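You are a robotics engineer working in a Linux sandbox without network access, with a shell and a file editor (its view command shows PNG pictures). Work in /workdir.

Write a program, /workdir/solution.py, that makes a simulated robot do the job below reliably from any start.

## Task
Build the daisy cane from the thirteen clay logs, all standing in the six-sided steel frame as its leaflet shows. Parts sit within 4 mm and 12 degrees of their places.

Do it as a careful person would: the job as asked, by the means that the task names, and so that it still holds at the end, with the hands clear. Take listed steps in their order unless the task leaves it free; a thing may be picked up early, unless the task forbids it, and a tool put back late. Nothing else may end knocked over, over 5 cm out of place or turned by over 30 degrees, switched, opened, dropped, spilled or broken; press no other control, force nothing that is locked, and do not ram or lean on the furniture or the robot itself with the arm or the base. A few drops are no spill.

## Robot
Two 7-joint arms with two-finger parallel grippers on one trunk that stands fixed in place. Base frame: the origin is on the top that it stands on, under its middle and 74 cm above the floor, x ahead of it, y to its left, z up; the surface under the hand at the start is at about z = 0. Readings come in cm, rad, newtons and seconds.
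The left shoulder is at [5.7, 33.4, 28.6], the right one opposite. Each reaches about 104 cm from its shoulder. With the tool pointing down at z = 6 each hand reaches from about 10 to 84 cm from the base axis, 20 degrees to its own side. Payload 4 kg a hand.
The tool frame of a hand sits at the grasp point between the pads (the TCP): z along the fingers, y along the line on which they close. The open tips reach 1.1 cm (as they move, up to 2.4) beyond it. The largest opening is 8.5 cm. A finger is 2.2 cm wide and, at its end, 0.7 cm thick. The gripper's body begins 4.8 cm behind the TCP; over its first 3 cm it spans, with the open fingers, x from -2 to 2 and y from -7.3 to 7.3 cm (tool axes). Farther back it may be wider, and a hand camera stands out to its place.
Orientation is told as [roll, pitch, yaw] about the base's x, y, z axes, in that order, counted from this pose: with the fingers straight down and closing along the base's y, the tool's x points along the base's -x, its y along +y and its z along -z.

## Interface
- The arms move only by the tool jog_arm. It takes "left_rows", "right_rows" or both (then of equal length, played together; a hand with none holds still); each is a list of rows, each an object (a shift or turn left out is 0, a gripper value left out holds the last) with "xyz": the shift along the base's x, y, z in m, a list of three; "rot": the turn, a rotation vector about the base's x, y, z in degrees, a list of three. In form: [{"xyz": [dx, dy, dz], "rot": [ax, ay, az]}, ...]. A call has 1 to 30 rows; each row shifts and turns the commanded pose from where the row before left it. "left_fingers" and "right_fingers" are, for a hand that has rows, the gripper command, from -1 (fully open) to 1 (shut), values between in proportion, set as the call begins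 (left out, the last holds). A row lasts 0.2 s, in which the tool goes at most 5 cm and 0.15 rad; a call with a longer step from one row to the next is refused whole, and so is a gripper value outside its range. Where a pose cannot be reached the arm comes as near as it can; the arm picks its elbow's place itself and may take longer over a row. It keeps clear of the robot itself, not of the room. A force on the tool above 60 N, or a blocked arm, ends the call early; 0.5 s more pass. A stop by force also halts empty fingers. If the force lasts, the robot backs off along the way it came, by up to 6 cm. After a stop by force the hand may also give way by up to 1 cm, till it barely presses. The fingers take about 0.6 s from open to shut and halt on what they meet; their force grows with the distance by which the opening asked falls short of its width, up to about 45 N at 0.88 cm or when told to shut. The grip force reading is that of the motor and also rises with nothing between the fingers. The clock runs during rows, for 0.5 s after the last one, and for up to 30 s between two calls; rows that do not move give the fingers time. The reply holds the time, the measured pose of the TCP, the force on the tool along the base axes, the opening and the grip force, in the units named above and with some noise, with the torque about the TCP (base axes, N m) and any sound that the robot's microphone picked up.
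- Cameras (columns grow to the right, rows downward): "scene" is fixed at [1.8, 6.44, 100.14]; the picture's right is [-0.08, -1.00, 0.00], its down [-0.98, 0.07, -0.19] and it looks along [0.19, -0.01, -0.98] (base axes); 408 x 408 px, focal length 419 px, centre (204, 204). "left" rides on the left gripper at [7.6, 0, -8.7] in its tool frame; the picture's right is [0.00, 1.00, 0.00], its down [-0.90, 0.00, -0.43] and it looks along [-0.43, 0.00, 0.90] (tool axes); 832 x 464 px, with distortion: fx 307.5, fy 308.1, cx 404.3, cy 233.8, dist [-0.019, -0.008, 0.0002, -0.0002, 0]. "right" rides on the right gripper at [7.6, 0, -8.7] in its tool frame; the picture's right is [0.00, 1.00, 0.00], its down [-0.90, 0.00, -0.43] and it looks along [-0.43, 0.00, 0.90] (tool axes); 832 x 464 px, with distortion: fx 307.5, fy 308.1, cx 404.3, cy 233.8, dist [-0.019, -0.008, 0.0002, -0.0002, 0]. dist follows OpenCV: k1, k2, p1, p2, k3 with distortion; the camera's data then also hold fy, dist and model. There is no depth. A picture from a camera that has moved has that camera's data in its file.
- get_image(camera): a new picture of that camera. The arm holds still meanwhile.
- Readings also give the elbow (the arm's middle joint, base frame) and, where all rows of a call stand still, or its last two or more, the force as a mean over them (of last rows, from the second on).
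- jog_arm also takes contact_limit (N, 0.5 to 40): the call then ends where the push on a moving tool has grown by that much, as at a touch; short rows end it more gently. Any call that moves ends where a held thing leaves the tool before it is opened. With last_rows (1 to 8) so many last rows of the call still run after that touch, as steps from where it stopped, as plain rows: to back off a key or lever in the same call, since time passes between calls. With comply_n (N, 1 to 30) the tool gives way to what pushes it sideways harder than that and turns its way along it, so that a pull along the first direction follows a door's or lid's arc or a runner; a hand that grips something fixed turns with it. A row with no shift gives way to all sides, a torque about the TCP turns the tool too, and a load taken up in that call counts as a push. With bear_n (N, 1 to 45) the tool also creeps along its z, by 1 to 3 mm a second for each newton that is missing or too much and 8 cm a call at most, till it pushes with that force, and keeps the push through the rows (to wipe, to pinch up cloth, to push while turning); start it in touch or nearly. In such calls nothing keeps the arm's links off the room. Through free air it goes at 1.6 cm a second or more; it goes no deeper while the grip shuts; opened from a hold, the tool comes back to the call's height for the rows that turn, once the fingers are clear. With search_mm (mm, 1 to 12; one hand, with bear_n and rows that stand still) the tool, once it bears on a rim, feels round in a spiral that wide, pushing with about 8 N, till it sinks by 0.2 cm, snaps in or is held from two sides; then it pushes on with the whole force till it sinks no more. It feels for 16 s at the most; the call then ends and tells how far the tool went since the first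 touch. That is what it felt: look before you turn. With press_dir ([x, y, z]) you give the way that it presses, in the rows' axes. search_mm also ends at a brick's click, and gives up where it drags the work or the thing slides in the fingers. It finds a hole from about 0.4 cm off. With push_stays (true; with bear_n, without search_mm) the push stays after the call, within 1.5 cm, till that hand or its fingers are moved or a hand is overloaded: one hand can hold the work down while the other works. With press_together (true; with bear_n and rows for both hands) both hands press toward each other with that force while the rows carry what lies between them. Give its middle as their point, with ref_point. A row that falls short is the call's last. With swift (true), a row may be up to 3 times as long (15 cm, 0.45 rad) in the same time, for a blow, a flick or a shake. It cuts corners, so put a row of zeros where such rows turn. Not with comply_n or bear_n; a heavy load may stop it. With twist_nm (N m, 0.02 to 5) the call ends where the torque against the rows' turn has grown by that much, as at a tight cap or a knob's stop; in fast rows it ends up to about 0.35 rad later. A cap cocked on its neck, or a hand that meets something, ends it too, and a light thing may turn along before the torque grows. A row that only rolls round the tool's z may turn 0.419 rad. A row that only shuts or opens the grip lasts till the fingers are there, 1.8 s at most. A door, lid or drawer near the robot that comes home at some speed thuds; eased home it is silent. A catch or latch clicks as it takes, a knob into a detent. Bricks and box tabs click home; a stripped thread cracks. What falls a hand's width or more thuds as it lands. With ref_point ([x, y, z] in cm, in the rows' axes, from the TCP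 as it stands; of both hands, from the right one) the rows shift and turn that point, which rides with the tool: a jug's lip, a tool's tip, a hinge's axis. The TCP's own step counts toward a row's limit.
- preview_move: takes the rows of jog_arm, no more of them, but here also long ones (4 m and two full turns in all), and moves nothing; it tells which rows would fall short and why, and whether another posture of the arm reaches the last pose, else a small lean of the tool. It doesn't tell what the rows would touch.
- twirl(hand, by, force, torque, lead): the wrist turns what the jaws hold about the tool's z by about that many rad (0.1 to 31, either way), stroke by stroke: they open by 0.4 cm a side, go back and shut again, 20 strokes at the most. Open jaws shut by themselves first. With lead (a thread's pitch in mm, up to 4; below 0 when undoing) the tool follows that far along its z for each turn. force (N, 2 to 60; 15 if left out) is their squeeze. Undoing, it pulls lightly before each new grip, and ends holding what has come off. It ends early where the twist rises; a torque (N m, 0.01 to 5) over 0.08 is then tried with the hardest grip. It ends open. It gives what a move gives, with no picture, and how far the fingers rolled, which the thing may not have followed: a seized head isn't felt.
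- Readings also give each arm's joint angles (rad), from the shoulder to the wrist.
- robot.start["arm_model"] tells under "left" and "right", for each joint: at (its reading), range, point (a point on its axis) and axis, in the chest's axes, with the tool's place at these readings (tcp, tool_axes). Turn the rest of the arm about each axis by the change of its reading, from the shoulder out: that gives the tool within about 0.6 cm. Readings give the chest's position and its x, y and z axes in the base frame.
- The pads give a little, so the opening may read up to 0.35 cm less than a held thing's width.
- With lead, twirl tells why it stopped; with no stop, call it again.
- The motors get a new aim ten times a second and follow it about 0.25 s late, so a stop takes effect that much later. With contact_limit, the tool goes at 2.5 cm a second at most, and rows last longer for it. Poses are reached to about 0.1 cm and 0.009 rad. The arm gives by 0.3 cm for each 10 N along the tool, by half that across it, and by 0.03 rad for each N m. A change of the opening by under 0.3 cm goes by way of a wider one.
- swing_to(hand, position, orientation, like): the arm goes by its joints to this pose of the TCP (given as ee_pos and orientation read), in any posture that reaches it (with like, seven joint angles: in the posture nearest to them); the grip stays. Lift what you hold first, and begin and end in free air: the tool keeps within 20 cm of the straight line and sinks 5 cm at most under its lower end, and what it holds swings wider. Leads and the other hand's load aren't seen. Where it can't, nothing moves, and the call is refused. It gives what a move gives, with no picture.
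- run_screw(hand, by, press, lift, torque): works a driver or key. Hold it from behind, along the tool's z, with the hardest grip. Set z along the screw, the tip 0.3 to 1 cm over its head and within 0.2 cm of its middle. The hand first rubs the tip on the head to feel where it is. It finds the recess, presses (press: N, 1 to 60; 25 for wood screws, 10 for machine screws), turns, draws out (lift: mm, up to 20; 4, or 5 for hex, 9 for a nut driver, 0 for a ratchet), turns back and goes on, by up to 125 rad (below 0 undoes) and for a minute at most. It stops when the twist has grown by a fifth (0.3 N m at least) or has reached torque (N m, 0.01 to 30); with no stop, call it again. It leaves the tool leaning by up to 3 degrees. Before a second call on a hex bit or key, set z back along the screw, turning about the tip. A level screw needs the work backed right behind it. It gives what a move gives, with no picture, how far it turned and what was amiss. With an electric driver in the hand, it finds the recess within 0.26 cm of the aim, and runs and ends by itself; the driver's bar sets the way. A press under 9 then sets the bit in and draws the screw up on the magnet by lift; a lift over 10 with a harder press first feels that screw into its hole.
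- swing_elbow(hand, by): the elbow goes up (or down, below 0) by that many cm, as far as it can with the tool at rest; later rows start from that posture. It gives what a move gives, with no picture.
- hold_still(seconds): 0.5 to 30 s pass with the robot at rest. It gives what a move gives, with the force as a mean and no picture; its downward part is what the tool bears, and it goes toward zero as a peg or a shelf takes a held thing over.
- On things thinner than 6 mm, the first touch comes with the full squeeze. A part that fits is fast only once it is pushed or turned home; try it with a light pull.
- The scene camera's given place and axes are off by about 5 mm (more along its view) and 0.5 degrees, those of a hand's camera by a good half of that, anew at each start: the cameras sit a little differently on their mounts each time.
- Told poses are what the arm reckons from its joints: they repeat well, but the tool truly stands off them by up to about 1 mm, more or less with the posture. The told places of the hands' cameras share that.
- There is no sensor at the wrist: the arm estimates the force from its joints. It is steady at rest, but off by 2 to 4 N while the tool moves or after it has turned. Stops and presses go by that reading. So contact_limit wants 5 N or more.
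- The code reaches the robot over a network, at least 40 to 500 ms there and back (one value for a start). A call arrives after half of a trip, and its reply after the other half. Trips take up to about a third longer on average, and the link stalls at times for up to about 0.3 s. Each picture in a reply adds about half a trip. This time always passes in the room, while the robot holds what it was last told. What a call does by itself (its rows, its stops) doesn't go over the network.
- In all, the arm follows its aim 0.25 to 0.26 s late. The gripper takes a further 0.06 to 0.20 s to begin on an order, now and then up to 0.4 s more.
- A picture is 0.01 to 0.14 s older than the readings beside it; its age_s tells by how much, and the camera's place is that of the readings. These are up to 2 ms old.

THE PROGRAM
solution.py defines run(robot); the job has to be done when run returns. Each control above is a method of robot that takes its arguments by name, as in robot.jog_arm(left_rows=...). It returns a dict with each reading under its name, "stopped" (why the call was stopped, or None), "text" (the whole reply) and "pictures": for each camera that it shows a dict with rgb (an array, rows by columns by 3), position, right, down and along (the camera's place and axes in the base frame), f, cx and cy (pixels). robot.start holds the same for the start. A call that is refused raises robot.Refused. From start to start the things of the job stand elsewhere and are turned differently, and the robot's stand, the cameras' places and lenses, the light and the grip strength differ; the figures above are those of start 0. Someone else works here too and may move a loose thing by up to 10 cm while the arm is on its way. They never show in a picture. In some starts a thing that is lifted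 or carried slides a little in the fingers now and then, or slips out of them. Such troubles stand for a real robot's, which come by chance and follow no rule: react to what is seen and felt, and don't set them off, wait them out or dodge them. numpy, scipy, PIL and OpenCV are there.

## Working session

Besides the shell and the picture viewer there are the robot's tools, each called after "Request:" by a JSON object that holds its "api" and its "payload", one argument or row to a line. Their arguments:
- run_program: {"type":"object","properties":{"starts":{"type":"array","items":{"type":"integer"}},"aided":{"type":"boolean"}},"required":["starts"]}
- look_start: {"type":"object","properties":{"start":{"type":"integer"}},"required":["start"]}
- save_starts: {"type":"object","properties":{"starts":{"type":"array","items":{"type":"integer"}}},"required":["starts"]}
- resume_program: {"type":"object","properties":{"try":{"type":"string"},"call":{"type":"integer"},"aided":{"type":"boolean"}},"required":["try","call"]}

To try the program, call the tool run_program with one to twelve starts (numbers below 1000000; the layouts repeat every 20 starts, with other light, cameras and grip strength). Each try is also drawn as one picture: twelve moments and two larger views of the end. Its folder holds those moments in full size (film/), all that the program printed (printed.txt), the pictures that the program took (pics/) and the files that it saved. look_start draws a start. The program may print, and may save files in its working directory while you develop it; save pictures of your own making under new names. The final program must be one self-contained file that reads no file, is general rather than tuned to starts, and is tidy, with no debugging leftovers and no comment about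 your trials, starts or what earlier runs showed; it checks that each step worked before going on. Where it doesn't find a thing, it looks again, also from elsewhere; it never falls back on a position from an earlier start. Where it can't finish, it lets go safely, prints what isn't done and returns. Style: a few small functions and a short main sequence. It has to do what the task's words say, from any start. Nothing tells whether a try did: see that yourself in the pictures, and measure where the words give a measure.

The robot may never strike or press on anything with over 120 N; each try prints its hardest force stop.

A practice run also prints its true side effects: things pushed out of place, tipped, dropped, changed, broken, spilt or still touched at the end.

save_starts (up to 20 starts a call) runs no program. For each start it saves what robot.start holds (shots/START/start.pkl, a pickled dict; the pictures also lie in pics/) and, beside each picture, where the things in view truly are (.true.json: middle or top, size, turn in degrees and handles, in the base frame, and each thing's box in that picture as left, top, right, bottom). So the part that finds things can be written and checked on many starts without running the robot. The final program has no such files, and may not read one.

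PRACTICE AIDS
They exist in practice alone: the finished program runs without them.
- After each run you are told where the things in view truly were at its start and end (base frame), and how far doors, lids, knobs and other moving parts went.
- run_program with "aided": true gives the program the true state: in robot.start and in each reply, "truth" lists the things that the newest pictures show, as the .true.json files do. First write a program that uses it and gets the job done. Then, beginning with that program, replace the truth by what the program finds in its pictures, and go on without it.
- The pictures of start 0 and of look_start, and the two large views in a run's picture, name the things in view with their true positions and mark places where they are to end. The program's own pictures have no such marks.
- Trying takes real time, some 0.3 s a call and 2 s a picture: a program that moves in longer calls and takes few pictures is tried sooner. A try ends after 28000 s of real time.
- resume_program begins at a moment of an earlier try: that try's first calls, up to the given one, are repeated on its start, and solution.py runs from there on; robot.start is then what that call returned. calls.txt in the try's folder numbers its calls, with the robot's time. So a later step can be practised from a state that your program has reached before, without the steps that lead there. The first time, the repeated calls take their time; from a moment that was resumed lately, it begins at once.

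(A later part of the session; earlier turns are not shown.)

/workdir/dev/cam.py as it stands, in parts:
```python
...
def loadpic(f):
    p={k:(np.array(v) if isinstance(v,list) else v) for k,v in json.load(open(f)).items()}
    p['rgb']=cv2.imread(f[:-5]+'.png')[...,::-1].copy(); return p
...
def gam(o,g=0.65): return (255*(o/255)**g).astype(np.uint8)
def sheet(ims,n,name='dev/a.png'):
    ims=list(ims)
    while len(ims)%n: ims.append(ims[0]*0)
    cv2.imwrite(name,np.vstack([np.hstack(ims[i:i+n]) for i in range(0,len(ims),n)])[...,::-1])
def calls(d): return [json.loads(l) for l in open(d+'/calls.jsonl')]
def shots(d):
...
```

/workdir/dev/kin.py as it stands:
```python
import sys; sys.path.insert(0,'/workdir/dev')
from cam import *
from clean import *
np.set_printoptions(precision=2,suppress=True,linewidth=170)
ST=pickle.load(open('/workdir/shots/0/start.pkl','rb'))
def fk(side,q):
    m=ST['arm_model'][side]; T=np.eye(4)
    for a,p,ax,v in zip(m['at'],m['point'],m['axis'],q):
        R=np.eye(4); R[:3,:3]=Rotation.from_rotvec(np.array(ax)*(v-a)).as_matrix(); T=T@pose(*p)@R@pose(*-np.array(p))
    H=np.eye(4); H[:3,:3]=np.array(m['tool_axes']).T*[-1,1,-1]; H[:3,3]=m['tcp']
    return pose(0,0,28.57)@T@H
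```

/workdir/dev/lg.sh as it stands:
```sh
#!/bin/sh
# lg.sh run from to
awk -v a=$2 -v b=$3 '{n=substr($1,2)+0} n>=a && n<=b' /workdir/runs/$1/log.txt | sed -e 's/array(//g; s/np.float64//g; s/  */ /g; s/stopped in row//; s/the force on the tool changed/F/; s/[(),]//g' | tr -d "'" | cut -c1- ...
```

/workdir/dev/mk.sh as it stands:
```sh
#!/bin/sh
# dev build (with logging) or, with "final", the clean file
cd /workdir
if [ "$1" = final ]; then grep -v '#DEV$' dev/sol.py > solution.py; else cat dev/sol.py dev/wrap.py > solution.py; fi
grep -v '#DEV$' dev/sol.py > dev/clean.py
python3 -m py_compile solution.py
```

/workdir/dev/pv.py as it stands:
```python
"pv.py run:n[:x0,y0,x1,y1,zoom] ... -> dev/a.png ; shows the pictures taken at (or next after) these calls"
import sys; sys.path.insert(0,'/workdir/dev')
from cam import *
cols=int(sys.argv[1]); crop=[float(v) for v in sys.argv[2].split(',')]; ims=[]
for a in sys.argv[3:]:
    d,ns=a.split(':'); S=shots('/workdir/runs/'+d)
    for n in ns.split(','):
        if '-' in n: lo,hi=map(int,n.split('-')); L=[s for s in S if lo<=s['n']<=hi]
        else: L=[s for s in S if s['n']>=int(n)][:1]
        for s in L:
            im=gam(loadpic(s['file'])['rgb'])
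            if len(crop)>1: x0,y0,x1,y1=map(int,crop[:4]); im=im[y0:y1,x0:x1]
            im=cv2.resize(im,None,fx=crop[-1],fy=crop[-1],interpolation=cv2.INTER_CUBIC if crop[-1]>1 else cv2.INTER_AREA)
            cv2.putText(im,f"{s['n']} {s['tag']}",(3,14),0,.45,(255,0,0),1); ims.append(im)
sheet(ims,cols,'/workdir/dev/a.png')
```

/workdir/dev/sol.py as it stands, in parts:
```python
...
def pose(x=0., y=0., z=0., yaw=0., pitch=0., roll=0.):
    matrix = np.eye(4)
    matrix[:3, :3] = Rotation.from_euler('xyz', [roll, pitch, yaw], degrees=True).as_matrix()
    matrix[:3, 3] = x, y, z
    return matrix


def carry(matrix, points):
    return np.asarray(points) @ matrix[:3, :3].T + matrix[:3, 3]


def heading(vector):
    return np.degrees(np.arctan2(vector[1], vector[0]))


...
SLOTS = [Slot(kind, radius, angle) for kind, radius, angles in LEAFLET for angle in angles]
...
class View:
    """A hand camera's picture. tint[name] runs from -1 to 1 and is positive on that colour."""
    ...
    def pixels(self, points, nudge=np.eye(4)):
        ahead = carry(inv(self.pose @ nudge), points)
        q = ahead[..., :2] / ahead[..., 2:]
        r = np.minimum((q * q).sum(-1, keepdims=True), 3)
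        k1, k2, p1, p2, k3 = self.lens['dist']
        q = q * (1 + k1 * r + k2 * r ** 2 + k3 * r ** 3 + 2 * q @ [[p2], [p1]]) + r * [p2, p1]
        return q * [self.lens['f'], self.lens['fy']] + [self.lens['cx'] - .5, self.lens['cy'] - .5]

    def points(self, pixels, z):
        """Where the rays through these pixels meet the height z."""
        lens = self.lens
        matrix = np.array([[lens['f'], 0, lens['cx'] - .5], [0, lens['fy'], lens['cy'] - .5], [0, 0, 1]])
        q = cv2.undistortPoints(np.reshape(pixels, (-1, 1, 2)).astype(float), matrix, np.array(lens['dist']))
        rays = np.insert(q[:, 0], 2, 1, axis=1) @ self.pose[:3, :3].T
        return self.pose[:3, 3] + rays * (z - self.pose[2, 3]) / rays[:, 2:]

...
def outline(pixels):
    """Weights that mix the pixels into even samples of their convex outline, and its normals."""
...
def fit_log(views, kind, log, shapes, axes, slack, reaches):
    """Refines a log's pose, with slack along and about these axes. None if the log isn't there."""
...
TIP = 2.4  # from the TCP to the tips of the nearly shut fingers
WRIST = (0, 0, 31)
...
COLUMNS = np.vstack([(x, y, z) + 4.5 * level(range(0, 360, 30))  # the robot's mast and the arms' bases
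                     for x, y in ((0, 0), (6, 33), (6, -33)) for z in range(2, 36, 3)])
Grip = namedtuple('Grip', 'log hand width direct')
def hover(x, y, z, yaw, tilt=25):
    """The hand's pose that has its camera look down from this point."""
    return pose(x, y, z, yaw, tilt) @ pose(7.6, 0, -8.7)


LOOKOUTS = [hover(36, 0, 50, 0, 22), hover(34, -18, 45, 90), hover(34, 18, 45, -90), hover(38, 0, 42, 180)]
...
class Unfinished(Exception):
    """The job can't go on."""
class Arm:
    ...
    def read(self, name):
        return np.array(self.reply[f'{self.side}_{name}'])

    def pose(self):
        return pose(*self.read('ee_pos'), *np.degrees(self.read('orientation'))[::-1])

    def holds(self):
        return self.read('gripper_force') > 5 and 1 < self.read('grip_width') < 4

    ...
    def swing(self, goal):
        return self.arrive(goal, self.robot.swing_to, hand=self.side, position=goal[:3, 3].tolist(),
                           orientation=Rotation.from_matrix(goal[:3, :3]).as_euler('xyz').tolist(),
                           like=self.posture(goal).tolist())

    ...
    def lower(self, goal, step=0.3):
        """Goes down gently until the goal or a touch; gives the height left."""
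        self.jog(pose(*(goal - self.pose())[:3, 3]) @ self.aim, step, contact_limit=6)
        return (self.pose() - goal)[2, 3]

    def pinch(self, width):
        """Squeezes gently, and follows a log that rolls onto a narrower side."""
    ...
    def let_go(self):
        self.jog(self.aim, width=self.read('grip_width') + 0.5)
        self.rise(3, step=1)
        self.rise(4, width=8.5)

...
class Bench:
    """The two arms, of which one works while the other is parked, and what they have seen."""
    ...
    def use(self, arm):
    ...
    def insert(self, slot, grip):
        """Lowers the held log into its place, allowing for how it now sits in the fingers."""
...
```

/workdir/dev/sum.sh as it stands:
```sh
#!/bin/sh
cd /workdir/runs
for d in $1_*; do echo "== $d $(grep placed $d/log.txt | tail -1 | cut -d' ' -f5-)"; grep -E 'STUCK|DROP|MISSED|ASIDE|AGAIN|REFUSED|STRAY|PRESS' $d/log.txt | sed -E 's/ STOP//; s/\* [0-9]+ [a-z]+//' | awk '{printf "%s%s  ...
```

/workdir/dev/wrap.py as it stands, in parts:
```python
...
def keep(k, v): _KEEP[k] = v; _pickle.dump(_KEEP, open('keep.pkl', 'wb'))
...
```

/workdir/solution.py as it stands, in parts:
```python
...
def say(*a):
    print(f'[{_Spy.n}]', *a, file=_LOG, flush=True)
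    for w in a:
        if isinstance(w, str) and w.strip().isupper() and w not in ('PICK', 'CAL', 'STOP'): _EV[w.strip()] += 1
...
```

View /workdir/dev/a.png

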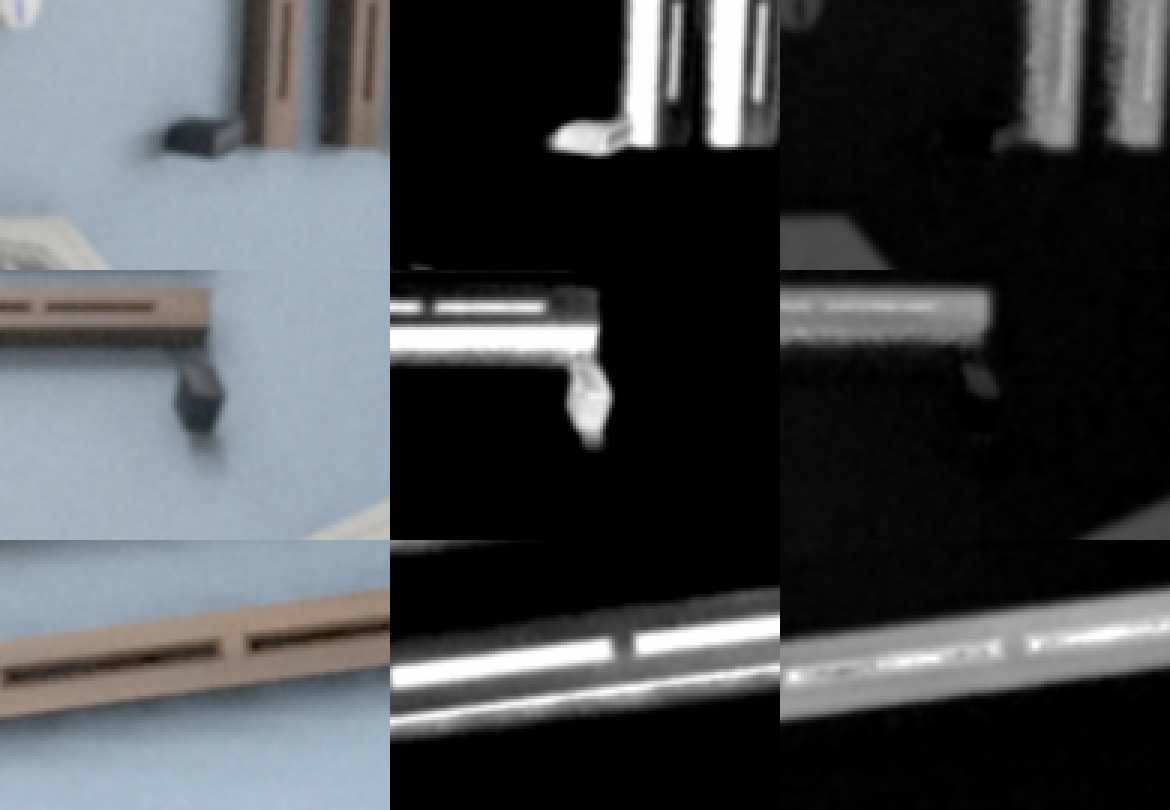

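```bash
cd /workdir && cat > dev/dip.py <<'EOF'
import sys; sys.path.insert(0,'/workdir/dev')
from kin import *
R=[]
for d in sorted(glob.glob(f'runs/{sys.argv[1]}_*')):
    Q={}; F=pickle.load(open(d+'/keep.pkl','rb'))['right'][0][:3,3]
    for c in calls(d):
        q=c['state'].get('joint angles'); q0=Q.get(c['side'])
        if q and q0 and c['call']=='swing_to':
            T=[fk(c['side'],np.array(q0)*(1-t)+np.array(q)*t) for t in np.linspace(0,1,15)]; P=np.array([t[:3,3] for t in T])
            X=np.vstack([carry(t,[(-10,0,8),(0,7,5),(0,-7,5),(0,0,-5),(5,0,31),(-5,0,31),(0,0,36)]) for t in T])-F
            leaf=((19.5-X[:,0])*.89+X[:,2]*.454)[X[:,2]<30]
            R.append((min(P[0,2],P[-1,2])-P[:,2].min(),P[:,2].min(),leaf.min() if len(leaf) else 99,d[-7:],c['n'],c['tag']))
        if q: Q[c['side']]=q
for key,n in ((lambda r:-r[0],5),(lambda r:r[1],3),(lambda r:r[2],3)):
    for r in sorted(R,key=key)[:n]: print(np.round(r[:3],1),*r[3:])
    print()
EOF
OMP_NUM_THREADS=1 python3 dev/dip.py 013; cat > dev/fs.py <<'EOF'
import sys; sys.path.insert(0,'/workdir/dev')
from kin import *
R={}
for d in sorted(glob.glob(f'runs/{sys.argv[1]}_*')):
    for l in open(d+'/fits.jsonl'):
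        f=json.loads(l); L=np.array(f['log']); t=f['true']; ok=bool(t) and norm(L[:3,3]-t['centre'])<.8
        R.setdefault((f['who'],f['kind'],ok),[]).append((f['seen'],f['cover'],norm((L[:3,3]-t['centre'])[:2]) if ok else 0,L[2,3]-t['centre'][2] if ok else 0))
for k in sorted(R):
    v=np.array(R[k]); print(*k,len(v),*np.percentile(v,[0,2,50,98,100],axis=0).T[:4 if k[2] else 2])
EOF
python3 dev/fs.py 013
```

```text
[4.7 4.9 6.6] start10 277 ['inspect']
[ 3.  30.8 27.9] start10 292 ['find']
[ 2.9 31.  27.9] start10 206 ['find']
[ 2.9 31.  28. ] start10 327 ['find']
[ 2.9 30.9 27.9] start19 224 ['find']

[4.7 4.9 6.6] start10 277 ['inspect']
[ 0.3  9.6 16.3] _start5 18 ['measure_frame']
[ 0.3  9.6 16.2] _start2 18 ['measure_frame']

[ 0. 12.  4.] start17 115 ['insert']
[ 0.  12.9  4.1] start14 173 ['find']
[ 0.5 12.1  4.2] start17 296 ['pick']

insert black True 61 [0.53 0.53 0.6  0.65 0.67] [0.73 0.74 0.94 1.   1.  ] [0.01 0.02 0.1  0.21 0.21] [-0.21 -0.21 -0.07  0.04  0.09]
insert pink True 24 [0.75 0.76 0.84 0.88 0.88] [0.67 0.67 0.72 0.76 0.78] [0.04 0.05 0.13 0.25 0.27] [-0.18 -0.18 -0.09 -0.01  0.  ]
insert white True 25 [0.65 0.65 0.71 0.75 0.75] [0.67 0.69 0.85 0.9  0.91] [0.02 0.03 0.13 0.24 0.24] [-0.26 -0.22 -0.08  0.02  0.02]
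insert yellow True 8 [0.79 0.79 0.82 0.85 0.85] [0.53 0.55 0.69 0.78 0.78] [0.02 0.02 0.09 0.15 0.15] [-0.11 -0.1  -0.02  0.04  0.05]
inspect black False 159 [0.28 0.31 0.4  0.53 0.56] [-0.92 -0.76 -0.55 -0.1   0.35]
inspect black True 573 [0.38 0.46 0.63 0.75 0.84] [0.46 0.61 0.87 1.   1.  ] [0.   0.02 0.1  0.26 0.35] [-0.16 -0.08  0.04  0.18  0.26]
inspect pink False 294 [0.08 0.12 0.24 0.32 0.35] [-0.99 -0.98 -0.94 -0.9  -0.89]
inspect pink True 72 [0.64 0.66 0.75 0.83 0.84] [0.59 0.59 0.63 0.68 0.69] [0.02 0.02 0.12 0.26 0.27] [-0.04 -0.03  0.03  0.12  0.13]
inspect white False 219 [0.08 0.13 0.24 0.31 0.34] [-1.   -1.   -0.75  0.07  0.2 ]
inspect white True 147 [0.61 0.67 0.79 0.88 0.89] [0.81 0.83 0.95 0.99 0.99] [0.01 0.02 0.11 0.24 0.3 ] [-0.07 -0.04  0.04  0.12  0.15]
inspect yellow False 114 [0.   0.04 0.22 0.32 0.37] [-0.94 -0.92 -0.8  -0.73 -0.71]
inspect yellow True 8 [0.56 0.57 0.72 0.85 0.86] [0.67 0.68 0.75 0.8  0.8 ] [0.05 0.05 0.12 0.21 0.21] [-0.1  -0.1  -0.02  0.06  0.07]
pick black False 1 [0.32 0.32 0.32 0.32 0.32] [0.34 0.34 0.34 0.34 0.34]
pick black True 62 [0.79 0.87 0.95 0.98 0.98] [0.55 0.58 0.76 0.95 0.99] [0.01 0.02 0.08 0.18 0.18] [0. 0. 0. 0. 0.]
pick pink True 25 [0.86 0.87 0.91 0.95 0.95] [0.6  0.6  0.63 0.68 0.69] [0.02 0.02 0.08 0.19 0.19] [0. 0. 0. 0. 0.]
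pick white True 26 [0.74 0.77 0.86 0.9  0.9 ] [0.55 0.55 0.65 0.81 0.81] [0.03 0.04 0.08 0.24 0.28] [0.   0.   0.   0.01 0.01]
pick yellow True 8 [0.84 0.84 0.92 0.95 0.96] [0.54 0.55 0.69 0.73 0.73] [0.05 0.06 0.14 0.21 0.21] [0. 0. 0. 0. 0.]
recognise black False 6 [0.49 0.49 0.51 0.57 0.57] [0.02 0.02 0.08 0.76 0.83]
recognise black True 62 [0.84 0.88 0.97 0.99 0.99] [0.61 0.65 0.84 1.   1.  ] [0.01 0.02 0.07 0.18 0.2 ] [0. 0. 0. 0. 0.]
recognise pink True 25 [0.89 0.9  0.93 0.95 0.96] [0.49 0.49 0.52 0.56 0.57] [0.03 0.04 0.08 0.17 0.18] [0. 0. 0. 0. 0.]
recognise white True 26 [0.91 0.91 0.93 0.95 0.96] [0.65 0.65 0.82 0.96 1.  ] [0.03 0.04 0.1  0.22 0.22] [0.   0.   0.   0.01 0.01]
recognise yellow True 8 [0.89 0.89 0.97 0.97 0.98] [0.7  0.7  0.75 0.78 0.79] [0.08 0.09 0.16 0.27 0.29] [0. 0. 0. 0. 0.]
```

```bash
cd /workdir && OMP_NUM_THREADS=1 python3 - <<'EOF'
import sys; sys.path.insert(0,'/workdir/dev')
from kin import *
R={};ims=[]
for d in sorted(glob.glob('runs/01[23]_*')):
    C=calls(d); F=pickle.load(open(d+'/keep.pkl','rb'))['right'][0][:3,3]; S={s['n']:s for s in shots(d)}
    for l in open(d+'/fits.jsonl'):
        f=json.loads(l); L=np.array(f['log']); t=f['true']
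        if f['who']!='insert': continue
        st=C[f['n']-2]['state']; H=pose(*st['ee_pos'],*np.degrees(st['orientation'])[::-1])
        e=np.degrees(np.arccos(L[2,2]))-t['tilt']
        R.setdefault((f['kind'],bool(H[:2,0]@(H[:2,3]-F[:2])>0) and f['kind']=='black'),[]).append([e,*(inv(H)[:3,:3]@(L[:3,3]-t['centre']))])
        if abs(e)>2.5: print(d,f['n'],f['kind'],round(e,1),t['tilt'],H[:2,0]@(H[:2,3]-F[:2])>0)
for k in R: v=np.array(R[k]); print(k,len(v),v.mean(0),v.std(0),abs(v).max(0))
EOF
```

```text
runs/012_start16 228 black 5.3 0 True
runs/013_start10 182 black 3.8 0 True
runs/013_start10 222 black 3.9 0 True
runs/013_start15 183 black 4.9 0 True
runs/013_start2 218 black 2.6 0 True
runs/013_start6 183 black 4.9 0 True
('black', True) 46 [ 1.13  0.03  0.02 -0.07] [1.55 0.09 0.07 0.07] [5.29 0.21 0.18 0.19]
('black', False) 22 [ 0.31  0.07  0.02 -0.1 ] [0.61 0.07 0.05 0.08] [1.41 0.19 0.13 0.24]
('white', False) 28 [-0.    0.09 -0.   -0.08] [0.35 0.07 0.08 0.06] [1.21 0.23 0.21 0.26]
('pink', False) 27 [ 0.45  0.05  0.03 -0.08] [0.36 0.08 0.09 0.05] [1.09 0.25 0.18 0.18]
('yellow', False) 9 [ 0.28 -0.   -0.03 -0.03] [0.66 0.07 0.06 0.05] [1.71 0.14 0.13 0.11]
```

```bash
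cd /workdir && OMP_NUM_THREADS=1 python3 - <<'EOF'
import sys; sys.path.insert(0,'/workdir/dev')
from kin import *
A=[];B=[]
for d in sorted(glob.glob('runs/01[23]_*')):
    C=calls(d); K=pickle.load(open(d+'/keep.pkl','rb')); F=K['right'][0][:3,3]; S={s['n']:s for s in shots(d)}
    for l in open(d+'/fits.jsonl'):
        f=json.loads(l); L=np.array(f['log']); t=f['true']
        if f['who']!='insert' or f['kind']!='black': continue
        st=C[f['n']-2]['state']; H=pose(*st['ee_pos'],*np.degrees(st['orientation'])[::-1]); s=S[f['n']]
        e=np.degrees(np.arccos(L[2,2]))-t['tilt']; out=H[:2,0]@(H[:2,3]-F[:2])>0
        if abs(e)>3.5 or (not out and f['n']>185):
            v=View(loadpic(s['file']),K[s['side']][1]); im=cv2.resize(gam(v.lens['rgb'][190:330,360:450],.5),None,fx=3,fy=3,interpolation=cv2.INTER_CUBIC); px=v.pixels(carry(L,BLACK.body))
            for q in (outline(px)[0]@px)[::2]: cv2.circle(im,tuple(((q-[360,190]+.5)*3-.5).round().astype(int)),1,(255,0,0),-1)
            (A if out else B).append(im)
sheet(A[:5]+B[:5],5)
EOF
```

```text
(no output)
```

View /workdir/dev/a.png

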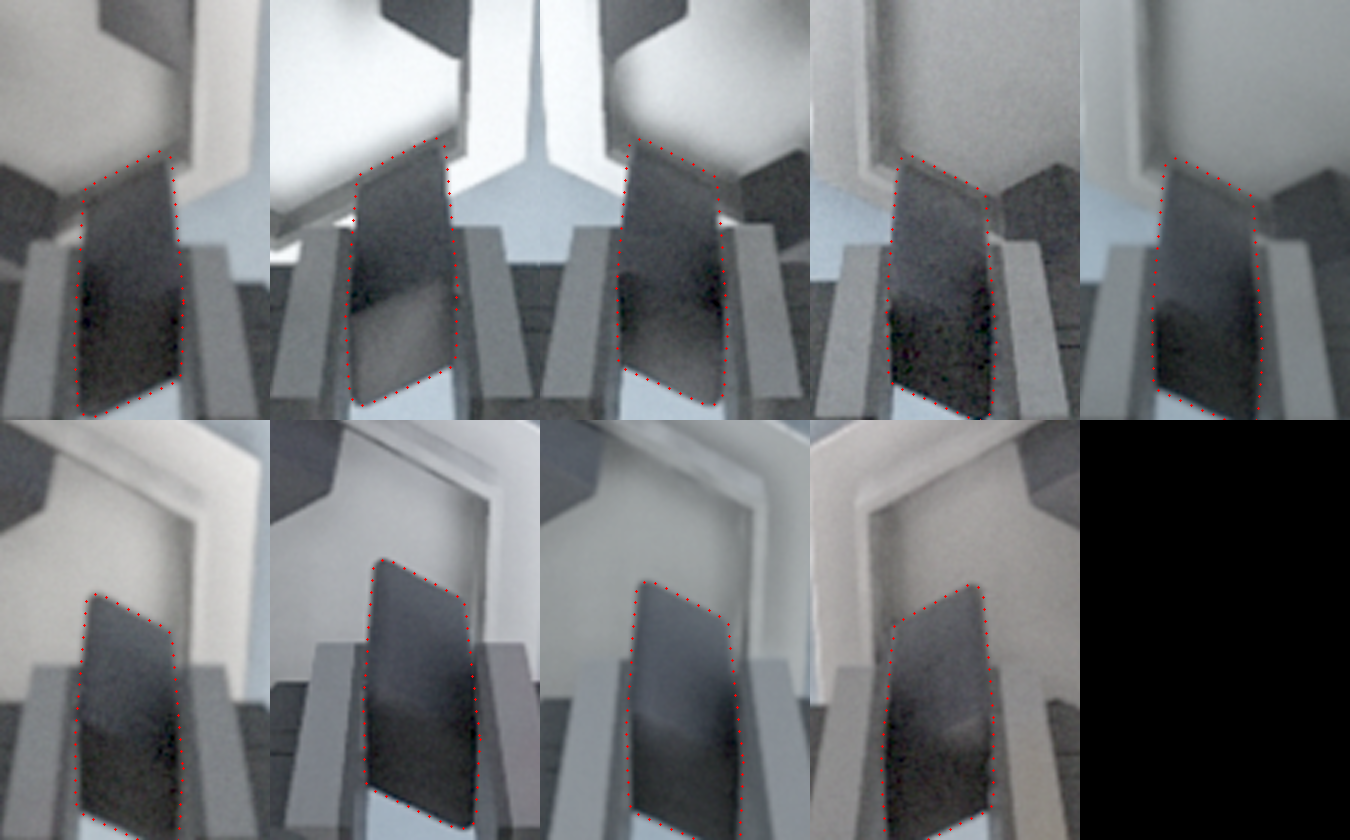

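```bash
cd /workdir && cat > dev/ed.py <<'EOF'
class Ed:
    def __init__(s,f='/workdir/dev/sol.py'): s.f=f; s.s=open(f).read()
    def __call__(s,a,b):
        assert s.s.count(a)==1,(s.s.count(a),a); s.s=s.s.replace(a,b)
    def between(s,a,b,new):
        i=s.s.index(a); j=s.s.index(b,i) if b else len(s.s); s.s=s.s[:i]+new+s.s[j:]
    def __enter__(s): return s
    def __exit__(s,t,*a):
        if t is None: open(s.f,'w').write(s.s)
EOF
PYTHONPATH=dev python3 - <<'EOF'
from ed import Ed
with Ed() as e:
    e("black = (0.36 + np.clip(2.5 * warm, 0, 0.2) - light) / 0.25","black = np.minimum((0.36 + np.clip(2.5 * warm, 0, 0.2) - light) / 0.25, (0.205 - warm) / 0.04)")
    e("pose(-.5, 0, 4.5)","pose(-.9, 0, 4.5)")
    e("pose(-.1, 0, 4.5, 0, 4)","pose(-.35, 0, 4.5, 0, 4)")
    e("def fit_log(views, kind, log, shapes, axes, slack, reaches):","def fit_log(views, kind, log, shapes, axes, slack, reaches, least=0.3):")
    e("if seen > 0.25 and cover > 0.25","if seen > least and cover > 0.3")
    e("[.2, .2, 0, 6], (6, 3))","[.2, .2, 0, 6], (6, 3), 0.65)")
    e("[.2, .2, 0, 3], (14, 5, 3))","[.2, .2, 0, 3], (14, 5, 3), 0.45)")
    e("'log hand width direct'","'hand hold width direct'")
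    e("""            yield Grip(turned, tips @ pose(z=TIP), np.ptp(across), lean == 0 and turn in kind.turns)""",
"""            hand = tips @ pose(z=TIP)
            yield Grip(hand, inv(turned) @ hand, np.ptp(across), lean == 0 and turn in kind.turns)""")
    e("LOOKOUTS = [hover(36, 0, 50, 0, 22), hover(34, -18, 45, 90), hover(34, 18, 45, -90), hover(38, 0, 42, 180)]",
'''def lookouts(x, y):
    """Poses that between them show the table round a point."""
    return [hover(x + 5, y - 4, 50, 0, 22), hover(x + 4, y + 22, 42, -90), hover(x + 4, y - 25, 42, 90),
            hover(x + 10, y, 40, 180), hover(x - 10, y, 36, 0)]''')
    e("Grip = namedtuple","READY = pose(35, 0, 30, 180)\nGrip = namedtuple")
    e("self.arm.swing(LOOKOUTS[-1])","self.arm.travel(READY)")
    e("arm.swing(LOOKOUTS[-1])","arm.swing(READY)")
    e("for lookout in LOOKOUTS if","for lookout in lookouts(31, 0) if")
    e("map(self.look_from, LOOKOUTS)","map(self.look_from, lookouts(*frame[:2, 3]))")
    e("self.use(arm).swing(hand)","self.use(arm).travel(hand)")
    e("if arm.swing(above @","if arm.travel(above @")
    e("self.use(arm).swing(pose(z=8)","self.use(arm).travel(pose(z=8)")
    e("""        there = not self.reply['stopped'] and norm((self.pose() - goal)[:3, 3]) < 0.5
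""","""        off = self.pose() - goal
        there = not self.reply['stopped'] and norm(off[:, 3]) < 0.5 and norm(off[:, :3]) < 0.06
""")
    e("    def jog(self,",'''    def travel(self, goal):
        """Swings to a pose. A hand that leans far goes by way of an upright pose, or it would dip."""
        for hand in (self.aim, goal):
            if hand[2, 2] < 0.89:
                upright = pose(*carry(hand, WRIST)[:2], hand[2, 3] + 6, heading(hand[:, 1]) - 90)
                if not (self.swing(upright) or hand is not goal and self.jog(upright)):
                    return False
        return self.swing(goal)

    def jog(self,''')
    e("""            shift = pose(*(now - log)[:3, 3])
            if arm.lower(shift @ grip.hand, 0.5) < 0.4 and arm.pinch(grip.width):
                grip = grip._replace(log=shift @ grip.log, hand=shift @ grip.hand)
""","""            if arm.lower(pose(*(now - log)[:3, 3]) @ grip.hand, 0.5) < 0.4 and arm.pinch(grip.width):
""")
    e("""        arm, kind, hold = self.arm, slot.kind, inv(grip.log) @ grip.hand
        if not arm.swing(""","""        arm, kind, hold = self.arm, slot.kind, grip.hold
        if kind is BLACK and hold[0, 0] > 0:
            hold = pose(yaw=180) @ hold  # this way round the camera sees it against the bare floor
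        if not arm.travel(""")
    e("arm, hold = self.arm, inv(grip.log) @ grip.hand","arm, hold = self.arm, grip.hold")
    e("room = norm((clutter - log[:3, 3])[:, :2], axis=1).min()","room = min(distance(log[:, 3], clutter), distance(log[:, 3], COLUMNS) - 8)")
    e("norm(COLUMNS - s.spot, axis=1).min() > 2.5","distance(s.spot, COLUMNS) > 2.5")
    e("def rim(",'''def distance(spot, points):
    """The level distance to the nearest of the points."""
    return norm(points[..., :2] - spot[:2], axis=-1).min()


def rim(''')
    e("if arm.holds() and arm.swing(pose(z=8) @ log @ hold):","if arm.holds() and arm.travel(pose(z=8) @ log @ hold):")
    e("""        if arm.holds():
            raise Unfinished('there is no room to put a log down')
""","""        if arm.holds() and arm.travel(pose(z=8) @ grip.hand):
            arm.lower(grip.hand)
        arm.let_go()
""")
EOF
cat > dev/hook.py <<'EOF'

_pick = Bench.pick; _rng = None; _dropped = Counter()
def _hook_pick(self, kind, log, clutter):
    "drops logs on the table on purpose"
    global _rng
    _rng = _rng or np.random.default_rng(int(abs(self.arm.frame[0, 3]) * 1e4))
    grip = _pick(self, kind, log, clutter)
    if grip and grip.direct and _dropped[kind] < {BLACK: 3}.get(kind, 1) and max(self.tries.items(), key=lambda s: SLOTS.index(s[0]))[1] == 1:
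        _dropped[kind] += 1; arm = self.arm; say('FORCED')
        arm.jog(pose(z=-3) @ arm.aim @ pose(pitch=_rng.choice([-1, 1]) * _rng.uniform(15, 25), roll=_rng.uniform(-20, 20))); arm.jog(arm.aim, width=8.5); arm.jog(pose(z=8) @ grip.hand)
        return None
    return grip
Bench.pick = _hook_pick
EOF
dev/mk.sh; cat dev/hook.py >> solution.py
```

```text
(no output)
```

Request:
{"api": "run_program", "payload": {
  "starts": [5,10,14,1],
  "aided": true
}}

```text
start 5: the program ran to its end; ended at 2178 s after 940 calls; force stops 0; side effects: none; picture: runs/014_start5/film.png
truly, at the start (base frame, cm): black filler log middle [4.2, 24.3, 1.8], turned 113.0 degrees; black filler log middle [15.7, 15.7, 1.8], turned 34.0 degrees; black filler log middle [38.2, 30.0, 1.8], turned -156.0 degrees; black filler log middle [12.9, -6.7, 1.8], turned -60.0 degrees; black filler log middle [39.0, 20.9, 1.8], turned -27.0 degrees; black filler log middle [41.0, 41.1, 1.8], turned 54.0 degrees; white petal log middle [33.9, 29.6, 1.8], turned -174.0 degrees; pink petal log middle [27.3, -15.4, 1.8], turned -41.0 degrees; white petal log middle [29.8, -8.7, 1.8], turned -99.0 degrees; pink petal log middle [10.7, 19.9, 1.8], turned -70.0 degrees; white petal log middle [10.8, 14.0, 1.8], turned -91.0 degrees; pink petal log middle [33.7, -1.7, 1.8], turned 13.0 degrees; round yellow log middle [39.8, -0.3, 1.8], turned 77.0 degrees; sign post middle [37.0, 61.3, 11.2], turned -90.0 degrees; sign post middle [37.0, 65.7, 11.2], turned -90.0 degrees; cane leaflet middle [55.8, 13.9, 13.3], turned -88.0 degrees
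truly, at the end (base frame, cm): black filler log middle [4.2, 24.3, 1.8], turned 113.0 degrees; black filler log middle [25.5, 16.7, 2.7], turned 155.0 degrees; black filler log middle [31.0, 13.2, 2.7], turned -29.0 degrees; black filler log middle [25.0, 13.3, 2.7], turned 30.0 degrees; black filler log middle [31.1, 16.8, 2.7], turned -150.0 degrees; black filler log middle [28.0, 11.5, 2.7], turned 90.0 degrees; white petal log middle [33.9, 29.6, 1.8], turned -174.0 degrees; pink petal log middle [27.3, -15.4, 1.8], turned -41.0 degrees; white petal log middle [29.8, -8.7, 1.8], turned -99.0 degrees; pink petal log middle [10.7, 19.9, 1.8], turned -70.0 degrees; white petal log middle [10.4, 14.1, 1.8], turned -87.0 degrees; pink petal log middle [33.7, -1.7, 1.8], turned 13.0 degrees; round yellow log middle [39.8, -0.3, 1.8], turned 77.0 degrees
Stopped: no black log was found.
Not in place: black log at 150 degrees, black log at 90 degrees, white log at 60 degrees, white log at -60 degrees, white log at 180 degrees, pink log at 0 degrees, pink log at 120 degrees, pink log at -120 degrees, yellow log at 0 degrees
{'FORCED': 3, 'REFUSED': 44, 'DROP': 9, 'MISSED': 10, 'ASIDE': 3}

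start 10: the program ran to its end; ended at 1320 s after 477 calls; force stops 0; side effects: none; picture: runs/014_start10/film.png
truly, at the start (base frame, cm): black filler log middle [43.0, 15.5, 1.8], turned -61.0 degrees; black filler log middle [32.1, 7.7, 1.8], turned -12.0 degrees; black filler log middle [37.2, 7.8, 1.8], turned 106.0 degrees; black filler log middle [20.8, -21.4, 1.8], turned -178.0 degrees; black filler log middle [48.6, 16.9, 1.8], turned 19.0 degrees; black filler log middle [21.3, -7.6, 1.8], turned 129.0 degrees; white petal log middle [16.3, -3.0, 1.8], turned 90.0 degrees; pink petal log middle [32.4, -36.8, 1.8], turned 115.0 degrees; white petal log middle [48.2, -12.5, 1.8], turned -120.0 degrees; pink petal log middle [45.6, -2.4, 1.8], turned -138.0 degrees; white petal log middle [25.0, -14.3, 1.8], turned 18.0 degrees; pink petal log middle [33.7, -15.5, 1.8], turned 166.0 degrees; round yellow log middle [11.9, -24.3, 1.8], turned 119.0 degrees; cane leaflet middle [62.4, -5.0, 13.3], turned -90.0 degrees; slotted rail middle [35.5, 25.5, 1.0], turned 0.0 degrees; sign post middle [42.0, 41.3, 11.2], turned -90.0 degrees
truly, at the end (base frame, cm): black filler log middle [36.0, -3.2, 2.7], turned -151.0 degrees; black filler log middle [46.3, 8.5, 0.8], turned 100.0 degrees; black filler log middle [36.1, -6.7, 2.7], turned 149.0 degrees; black filler log middle [30.3, -21.9, 1.8], turned -101.0 degrees; white petal log middle [16.3, -3.0, 1.8], turned 90.0 degrees; pink petal log middle [32.4, -36.8, 1.8], turned 115.0 degrees; white petal log middle [48.2, -12.5, 1.8], turned -120.0 degrees; pink petal log middle [45.6, -2.4, 1.8], turned -138.0 degrees; white petal log middle [25.0, -14.3, 1.8], turned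 18.0 degrees; pink petal log middle [33.7, -15.5, 1.8], turned 166.0 degrees; round yellow log middle [11.9, -24.3, 1.8], turned 119.0 degrees
Stopped: a black log does not go into its place.
Not in place: black log at -90 degrees, black log at -150 degrees, black log at 150 degrees, black log at 90 degrees, white log at 60 degrees, white log at -60 degrees, white log at 180 degrees, pink log at 0 degrees, pink log at 120 degrees, pink log at -120 degrees, yellow log at 0 degrees
{'REFUSED': 13, 'FORCED': 2, 'DROP': 7, 'MISSED': 9, 'ASIDE': 4}

start 14: the program ran to its end; ended at 763 s after 351 calls; force stops 0; side effects: none; picture: runs/014_start14/film.png
truly, at the start (base frame, cm): black filler log middle [44.3, 3.7, 1.8], turned 162.0 degrees; black filler log middle [35.3, -33.6, 1.8], turned -119.0 degrees; black filler log middle [43.3, -37.1, 1.8], turned -54.0 degrees; black filler log middle [46.0, -18.9, 1.8], turned -73.0 degrees; black filler log middle [43.4, -49.4, 1.8], turned 17.0 degrees; black filler log middle [24.2, -21.9, 1.8], turned -152.0 degrees; white petal log middle [30.2, 10.3, 1.8], turned 139.0 degrees; pink petal log middle [27.0, -37.4, 1.8], turned -152.0 degrees; white petal log middle [41.7, -2.2, 1.8], turned -44.0 degrees; pink petal log middle [44.0, -9.8, 1.8], turned 139.0 degrees; white petal log middle [28.6, -27.0, 1.8], turned 126.0 degrees; pink petal log middle [40.5, -26.2, 1.8], turned 131.0 degrees; round yellow log middle [24.4, -11.4, 1.8], turned 18.0 degrees; cane leaflet middle [62.5, -13.3, 13.3], turned -90.0 degrees; sign post middle [42.0, 31.3, 11.2], turned -90.0 degrees; slotted rail middle [35.5, 15.5, 1.0], turned 0.0 degrees
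truly, at the end (base frame, cm): black filler log middle [44.3, 3.7, 1.8], turned 162.0 degrees; black filler log middle [35.3, -33.6, 1.8], turned -119.0 degrees; black filler log middle [43.3, -37.1, 1.8], turned -54.0 degrees; black filler log middle [25.2, -0.6, 0.7], turned -171.0 degrees; white petal log middle [30.2, 10.3, 1.8], turned 139.0 degrees; white petal log middle [41.7, -2.2, 1.8], turned -44.0 degrees; pink petal log middle [44.0, -9.8, 1.8], turned 139.0 degrees; white petal log middle [28.6, -27.0, 1.8], turned 126.0 degrees; pink petal log middle [40.5, -26.2, 1.8], turned 131.0 degrees; round yellow log middle [24.4, -11.4, 1.8], turned 18.0 degrees
Stopped: a black log does not go into its place.
Not in place: black log at -30 degrees, black log at -90 degrees, black log at -150 degrees, black log at 150 degrees, black log at 90 degrees, white log at 60 degrees, white log at -60 degrees, white log at 180 degrees, pink log at 0 degrees, pink log at 120 degrees, pink log at -120 degrees, yellow log at 0 degrees
{'REFUSED': 3, 'FORCED': 2, 'DROP': 6, 'ASIDE': 1, 'MISSED': 7}

start 1: the program ran to its end; ended at 1137 s after 482 calls; force stops 0; side effects: none; picture: runs/014_start1/film.png
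truly, at the start (base frame, cm): black filler log middle [24.1, 18.4, 1.8], turned 76.0 degrees; black filler log middle [23.8, 22.7, 1.8], turned -121.0 degrees; black filler log middle [41.8, 3.4, 1.8], turned -22.0 degrees; black filler log middle [26.2, -14.6, 1.8], turned 89.0 degrees; black filler log middle [25.3, -11.0, 1.8], turned 70.0 degrees; black filler log middle [14.2, 7.6, 1.8], turned -143.0 degrees; white petal log middle [19.5, 6.4, 1.8], turned -13.0 degrees; pink petal log middle [25.5, -26.5, 1.8], turned 67.0 degrees; white petal log middle [37.5, 19.2, 1.8], turned -32.0 degrees; pink petal log middle [11.2, -3.0, 1.8], turned -113.0 degrees; white petal log middle [29.8, -5.1, 1.8], turned 174.0 degrees; pink petal log middle [37.5, 9.0, 1.8], turned 14.0 degrees; round yellow log middle [42.7, -3.3, 1.8], turned 7.0 degrees; cane leaflet middle [56.8, 8.6, 13.3], turned -90.0 degrees; slotted rail middle [30.5, 35.5, 1.0], turned 0.0 degrees; sign post middle [37.0, 51.3, 11.2], turned -90.0 degrees
truly, at the end (base frame, cm): black filler log middle [26.2, 22.3, 0.8], turned -83.0 degrees; black filler log middle [22.9, 23.9, 1.8], turned -130.0 degrees; black filler log middle [29.3, -35.6, 0.7], turned 85.0 degrees; black filler log middle [21.0, -11.6, 0.7], turned 73.0 degrees; black filler log middle [30.9, 3.2, 2.7], turned -31.0 degrees; black filler log middle [31.0, 6.8, 2.7], turned 30.0 degrees; white petal log middle [19.5, 6.4, 1.8], turned -13.0 degrees; pink petal log middle [25.5, -26.5, 1.8], turned 67.0 degrees; white petal log middle [37.5, 19.2, 1.8], turned -32.0 degrees; pink petal log middle [11.2, -3.0, 1.8], turned -113.0 degrees; white petal log middle [29.8, -5.1, 1.8], turned 174.0 degrees; pink petal log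 middle [37.5, 9.0, 1.8], turned 14.0 degrees; round yellow log middle [42.7, -3.3, 1.8], turned 7.0 degrees
Stopped: a black log does not go into its place.
Not in place: black log at -90 degrees, black log at -150 degrees, black log at 150 degrees, black log at 90 degrees, white log at 60 degrees, white log at -60 degrees, white log at 180 degrees, pink log at 0 degrees, pink log at 120 degrees, pink log at -120 degrees, yellow log at 0 degrees
{'FORCED': 3, 'DROP': 6, 'MISSED': 10, 'ASIDE': 20, 'REFUSED': 3}
```

```bash
cd /workdir; dev/sum.sh 014; python3 dev/dip.py 014
```

```text
== 014_start1 0.2/0.2 0.4/0.5
DROP[136] MISSED[136] MISSED[160] MISSED[184] ASIDE[211] ASIDE[214] DROP[217] ASIDE[217] ASIDE[217] ASIDE[217] ASIDE[217] ASIDE[217] ASIDE[217] ASIDE[217] ASIDE[217] ASIDE[217] ASIDE[217] ASIDE[217] ASIDE[217] ASIDE[217] ASIDE[217] ASIDE[217] ASIDE[217] ASIDE[217] ASIDE[217] DROP[298] MISSED[298] DROP[322] MISSED[322] DROP[346] MISSED[346] DROP[372] MISSED[372] REFUSED[389] REFUSED[398] MISSED[414
== 014_start10 0.1/0.2 0.0/0.2
REFUSED[44] REFUSED[73] DROP[152] MISSED[152] MISSED[176] REFUSED[220] REFUSED[233] DROP[242] MISSED[242] REFUSED[262] DROP[270] MISSED[270] REFUSED[290] DROP[301] MISSED[301] REFUSED[321] DROP[332] MISSED[332] REFUSED[352] DROP[360] MISSED[360] REFUSED[377] MISSED[382] REFUSED[402] DROP[411] MISSED[411] REFUSED[428] ASIDE[441] REFUSED[443] ASIDE[443] ASIDE[445] REFUSED[447] ASIDE[447] 
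== 014_start14 0.2/0.1
REFUSED[44] REFUSED[72] DROP[92] ASIDE[94] REFUSED[108] DROP[184] MISSED[184] MISSED[210] DROP[238] MISSED[238] DROP[263] MISSED[263] DROP[288] MISSED[288] MISSED[310] DROP[334] MISSED[334] 
== 014_start5 0.2/0.1 0.2/0.2 0.3/0.1 0.4/0.3 1.6/1.5
REFUSED[70] DROP[94] MISSED[94] REFUSED[104] ASIDE[129] REFUSED[143] REFUSED[205] REFUSED[242] REFUSED[245] REFUSED[273] REFUSED[276] DROP[288] MISSED[288] REFUSED[298] REFUSED[304] REFUSED[307] REFUSED[353] REFUSED[356] DROP[377] MISSED[377] REFUSED[387] REFUSED[393] REFUSED[396] MISSED[410] REFUSED[420] REFUSED[426] REFUSED[429] DROP[447] MISSED[447] REFUSED[457] REFUSED[463] REFUSED[466] REFUSE
[ 4.6  6.1 15.5] _start5 132 ['stand_aside']
[ 4.1  5.4 15. ] _start5 137 ['inspect']
[ 4.   8.9 13.5] _start5 403 ['find']
[ 3.3  9.5 17.9] _start1 265 ['find']
[3.2 6.6 5.2] start10 454 ['inspect']

[ 4.1  5.4 15. ] _start5 137 ['inspect']
[ 4.6  6.1 15.5] _start5 132 ['stand_aside']
[0.  6.2 9.7] _start1 215 ['stand_aside']

[ 0.  11.1  1.3] _start1 217 ['stand_aside']
[ 0.  12.2  1.3] _start1 216 ['stand_aside']
[ 0.  16.3  1.5] _start5 620 ['stand_aside']
```

```bash
cd /workdir && for r in 014_start1 014_start10 014_start14; do grep -E 'way .* False|grip|DROP|MISSED|aside|STOP' runs/$r/log.txt | grep -A3 False | grep -v '^--' | sed -e 's/array(//g; s/np.float64//g; s/  */ /g; s/stopped in row//; s/the force on the tool change/F/; s/[(),]//g; s/jog_arm.*left the tool.*//' | tr -d "'" | cut -c1-90 | awk '/way/{printf "\n"} {printf "%s | ",$0}' | head -8; done; echo; grep -h REFUSED runs/014*/log.txt | sed 's/^[^ ]* //; s/} .*//' | tr -d "'" | sort | uniq -c | sort -rn | head -12 | cut -c1-170; dev/lg.sh 014_start5 118 140; dev/lg.sh 014_start1 200 217 | head -14
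python3 dev/pv.py 6 330,150,480,350,1.7 014_start1:130,154,178,204,290,316 014_start14:178,204,232 014_start10:146,170,236
```

```text
[128] way right False 22.1 [-23 -30 0] 2.23 | [135] grip 362.7 [-0.46 -0.05 -2.31] tilt 90 w 2.11 7.1 | [136] STOP DROP  | [136] MISSED True | 
[152] way right False 22.9 [-23 -30 0] 2.23 | [160] MISSED False | 
[176] way right False 22.7 [-24 -30 0] 2.23 | [184] MISSED False | 
[200] way right False 23.0 [-24 -30 0] 2.23 | [210] grip 515.9 [-0.38 -0.01 -2.17] tilt 90 w 2.26 9.7 | [214] STOP swing_to [travel stand_aside fill] stopped right hand: the arm was blocked uppe | [217] STOP DROP swing_to [travel stand_aside fill] stopped right hand: the held thing left | 
[289] way left False 7.1 [163 -30 0] 2.23 | [297] grip 725.9 [-0.1  0.07 -2.38] tilt 90 w 2.07 5.6 | [298] STOP DROP  | [298] MISSED True | 
[314] way left False 7.1 [163 -30 0] 2.23 | [321] grip 773.1 [-0.13 0.15 -2.36] tilt 90 w 2.07 5.6 | [322] STOP DROP  | [322] MISSED True | 
[338] way left False 7.1 [163 -30 0] 2.23 | [345] grip 820.9 [-0.15 0.12 -2.42] tilt 90 w 2.07 5.9 | [346] STOP DROP  | [346] MISSED True | 

[144] way right False 7.4 [-84 -30 0] 2.23 | [151] grip 431.8 [-0.27 -0.11 -2.28] tilt 90 w 2.08 5.9 | [152] STOP DROP  | [152] MISSED True | 
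[168] way right False 9.5 [ 9 -30 0] 2.23 | [176] MISSED False | [204] grip 555.9 [ 0.05 -0.03 -2.7 ] tilt 0 w 1.49 11.7 | 
[232] way right False 7.5 [98 60 0] 2.23 | 
[233] way right False 7.5 [-82 -30 0] 2.23 | [241] grip 666.8 [-0.21 -0.05 -2.34] tilt 90 w 2.08 7.7 | [242] STOP DROP  | [242] MISSED True | 
[261] way right False 7.5 [97 60 0] 2.23 | 
[262] way right False 7.5 [-83 -30 0] 2.23 | [269] grip 751.3 [-0.13 -0.04 -2.35] tilt 90 w 2.05 5.7 | [270] STOP DROP  | [270] MISSED True | 
[289] way right False 7.5 [97 60 0] 2.23 | 

[81] way left False 8.4 [-28 -30 0] 2.23 | [92] STOP DROP  | [93] grip 278.7 [ 0.09 -0.01 -2.01] tilt 90 w 1.48 11.0 | [98] STOP jog_arm [lower stand_aside fill]  28 left hand: Fd None [21.92 -3.43 3.11] | 
[173] way right False 12.5 [171 -30 0] 2.23 | [183] grip 482.7 [-0.45 -0.06 -2.21] tilt 90 w 2.04 5.9 | [184] STOP DROP  | [184] MISSED True | 
[200] way right False 12.4 [172 -30 0] 2.23 | [210] MISSED True | 
[226] way right False 12.7 [172 -30 0] 2.23 | [237] grip 582.5 [-0.39 -0.1  -2.2 ] tilt 90 w 1.96 9.3 | [238] STOP DROP  | [238] MISSED True | 
[254] way right False 13.3 [-80 -30 0] 2.23 | [262] grip 626.3 [-0.39 0.  -2.16] tilt 90 w 2.07 6.6 | [263] STOP DROP  | [263] MISSED True | 
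[279] way right False 13.3 [-80 -30 0] 2.23 | [287] grip 665.4 [-0.47 -0.01 -2.21] tilt 90 w 2.04 5.9 | [288] STOP DROP  | [288] MISSED True | 
[304] way right False 13.3 [-80 -30 0] 2.23 | [310] MISSED False | 

     13 REFUSED swing_to [travel, look_from, find, fill] {position: [36.73, 11.07, 39.09], orientation: [0.0, 0.38, 0.0]
      4 REFUSED swing_to [travel, look_from, find, fill] {position: [7.46, 23.17, 12.9], orientation: [0.0, 0.44, -0.38]
      3 REFUSED swing_to [travel, look_from, find, fill] {position: [41.8, -18.99, 39.09], orientation: [0.0, 0.38, 0.0]
      3 REFUSED swing_to [travel, look_from, find, fill] {position: [41.73, -8.95, 39.09], orientation: [0.0, 0.38, 0.0]
      2 REFUSED swing_to [travel, reach_over, pick, _hook_pick, fill] {position: [25.45, 20.83, 10.35], orientation: [-0.0, 1.05, -2.07]
      2 REFUSED swing_to [travel, look_from, find, fill] {position: [7.53, 23.17, 12.9], orientation: [0.0, 0.44, -0.38]
      2 REFUSED swing_to [travel, look_from, find, fill] {position: [7.48, 23.18, 12.9], orientation: [0.0, 0.44, -0.38]
      2 REFUSED swing_to [travel, look_from, find, fill] {position: [7.46, 23.2, 12.9], orientation: [0.0, 0.44, -0.38]
      2 REFUSED swing_to [travel, look_from, find, fill] {position: [7.46, 23.19, 12.9], orientation: [-0.0, 0.44, -0.38]
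      2 REFUSED swing_to [travel, look_from, find, fill] {position: [7.44, 23.17, 12.9], orientation: [-0.0, 0.44, -0.38]
      2 REFUSED swing_to [travel, look_from, find, fill] {position: [7.41, 23.15, 12.9], orientation: [-0.0, 0.44, -0.37]
      2 REFUSED swing_to [travel, look_from, find, fill] {position: [7.4, 23.19, 12.9], orientation: [0.0, 0.44, -0.38]
[124] fit pick 0.81 0.7 [-0.06 0.19 0.03] 0 90
[128] grip 368.7 [ 0.05 -0.05 -1.93] tilt 90 w 1.44 17.0
[129] lift 370.3 [-0.01 -0.07 -1.95] tilt 90 w 1.44 16.7
[129] ASIDE [17.2 6.1 1.8] 1.0 [-50 60 0]
[133] aside 386.8 [-0.03 -0.06 -1.98] tilt 180 w 1.44 17.1
[200] fit recognise 0.74 0.85 [0.19 0.08 0.03] 0 90
[200] PICK black [42.8 1.2 0.7] [ 66 -60 -90]
[200] way right False 23.0 [-24 -30 0] 2.23
[208] fit pick 0.46 0.84 [0.22 0.12 0.03] 2 90
[210] grip 515.9 [-0.38 -0.01 -2.17] tilt 90 w 2.26 9.7
[211] lift 517.5 [-0.34 -0.04 -2.17] tilt 90 w 2.26 9.6
[211] ASIDE [36.6 -9.7 1.8] 2.5 [-90 60 0]
[214] STOP swing_to [travel stand_aside fill] stopped right hand: the arm was blocked upper arm on some None [34.86 -23.43 6.17]
[214] short [ -1.77 -11.58 -4.53]
[214] ASIDE [36.6 -9.7 1.8] 5.2 [-60 60 0]
[217] STOP DROP swing_to [travel stand_aside fill] stopped right hand: the held thing left the tool; the comm None [47.17 -28.74 11.2]
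[217] short [ 9.49 -17.17 0.5 ]
[217] ASIDE [35.1 -7.2 1.8] 6.9 [-90 60 0]
[217] ASIDE [ 31.1 -11.8 1.8] 6.7 [-50 60 0]
```

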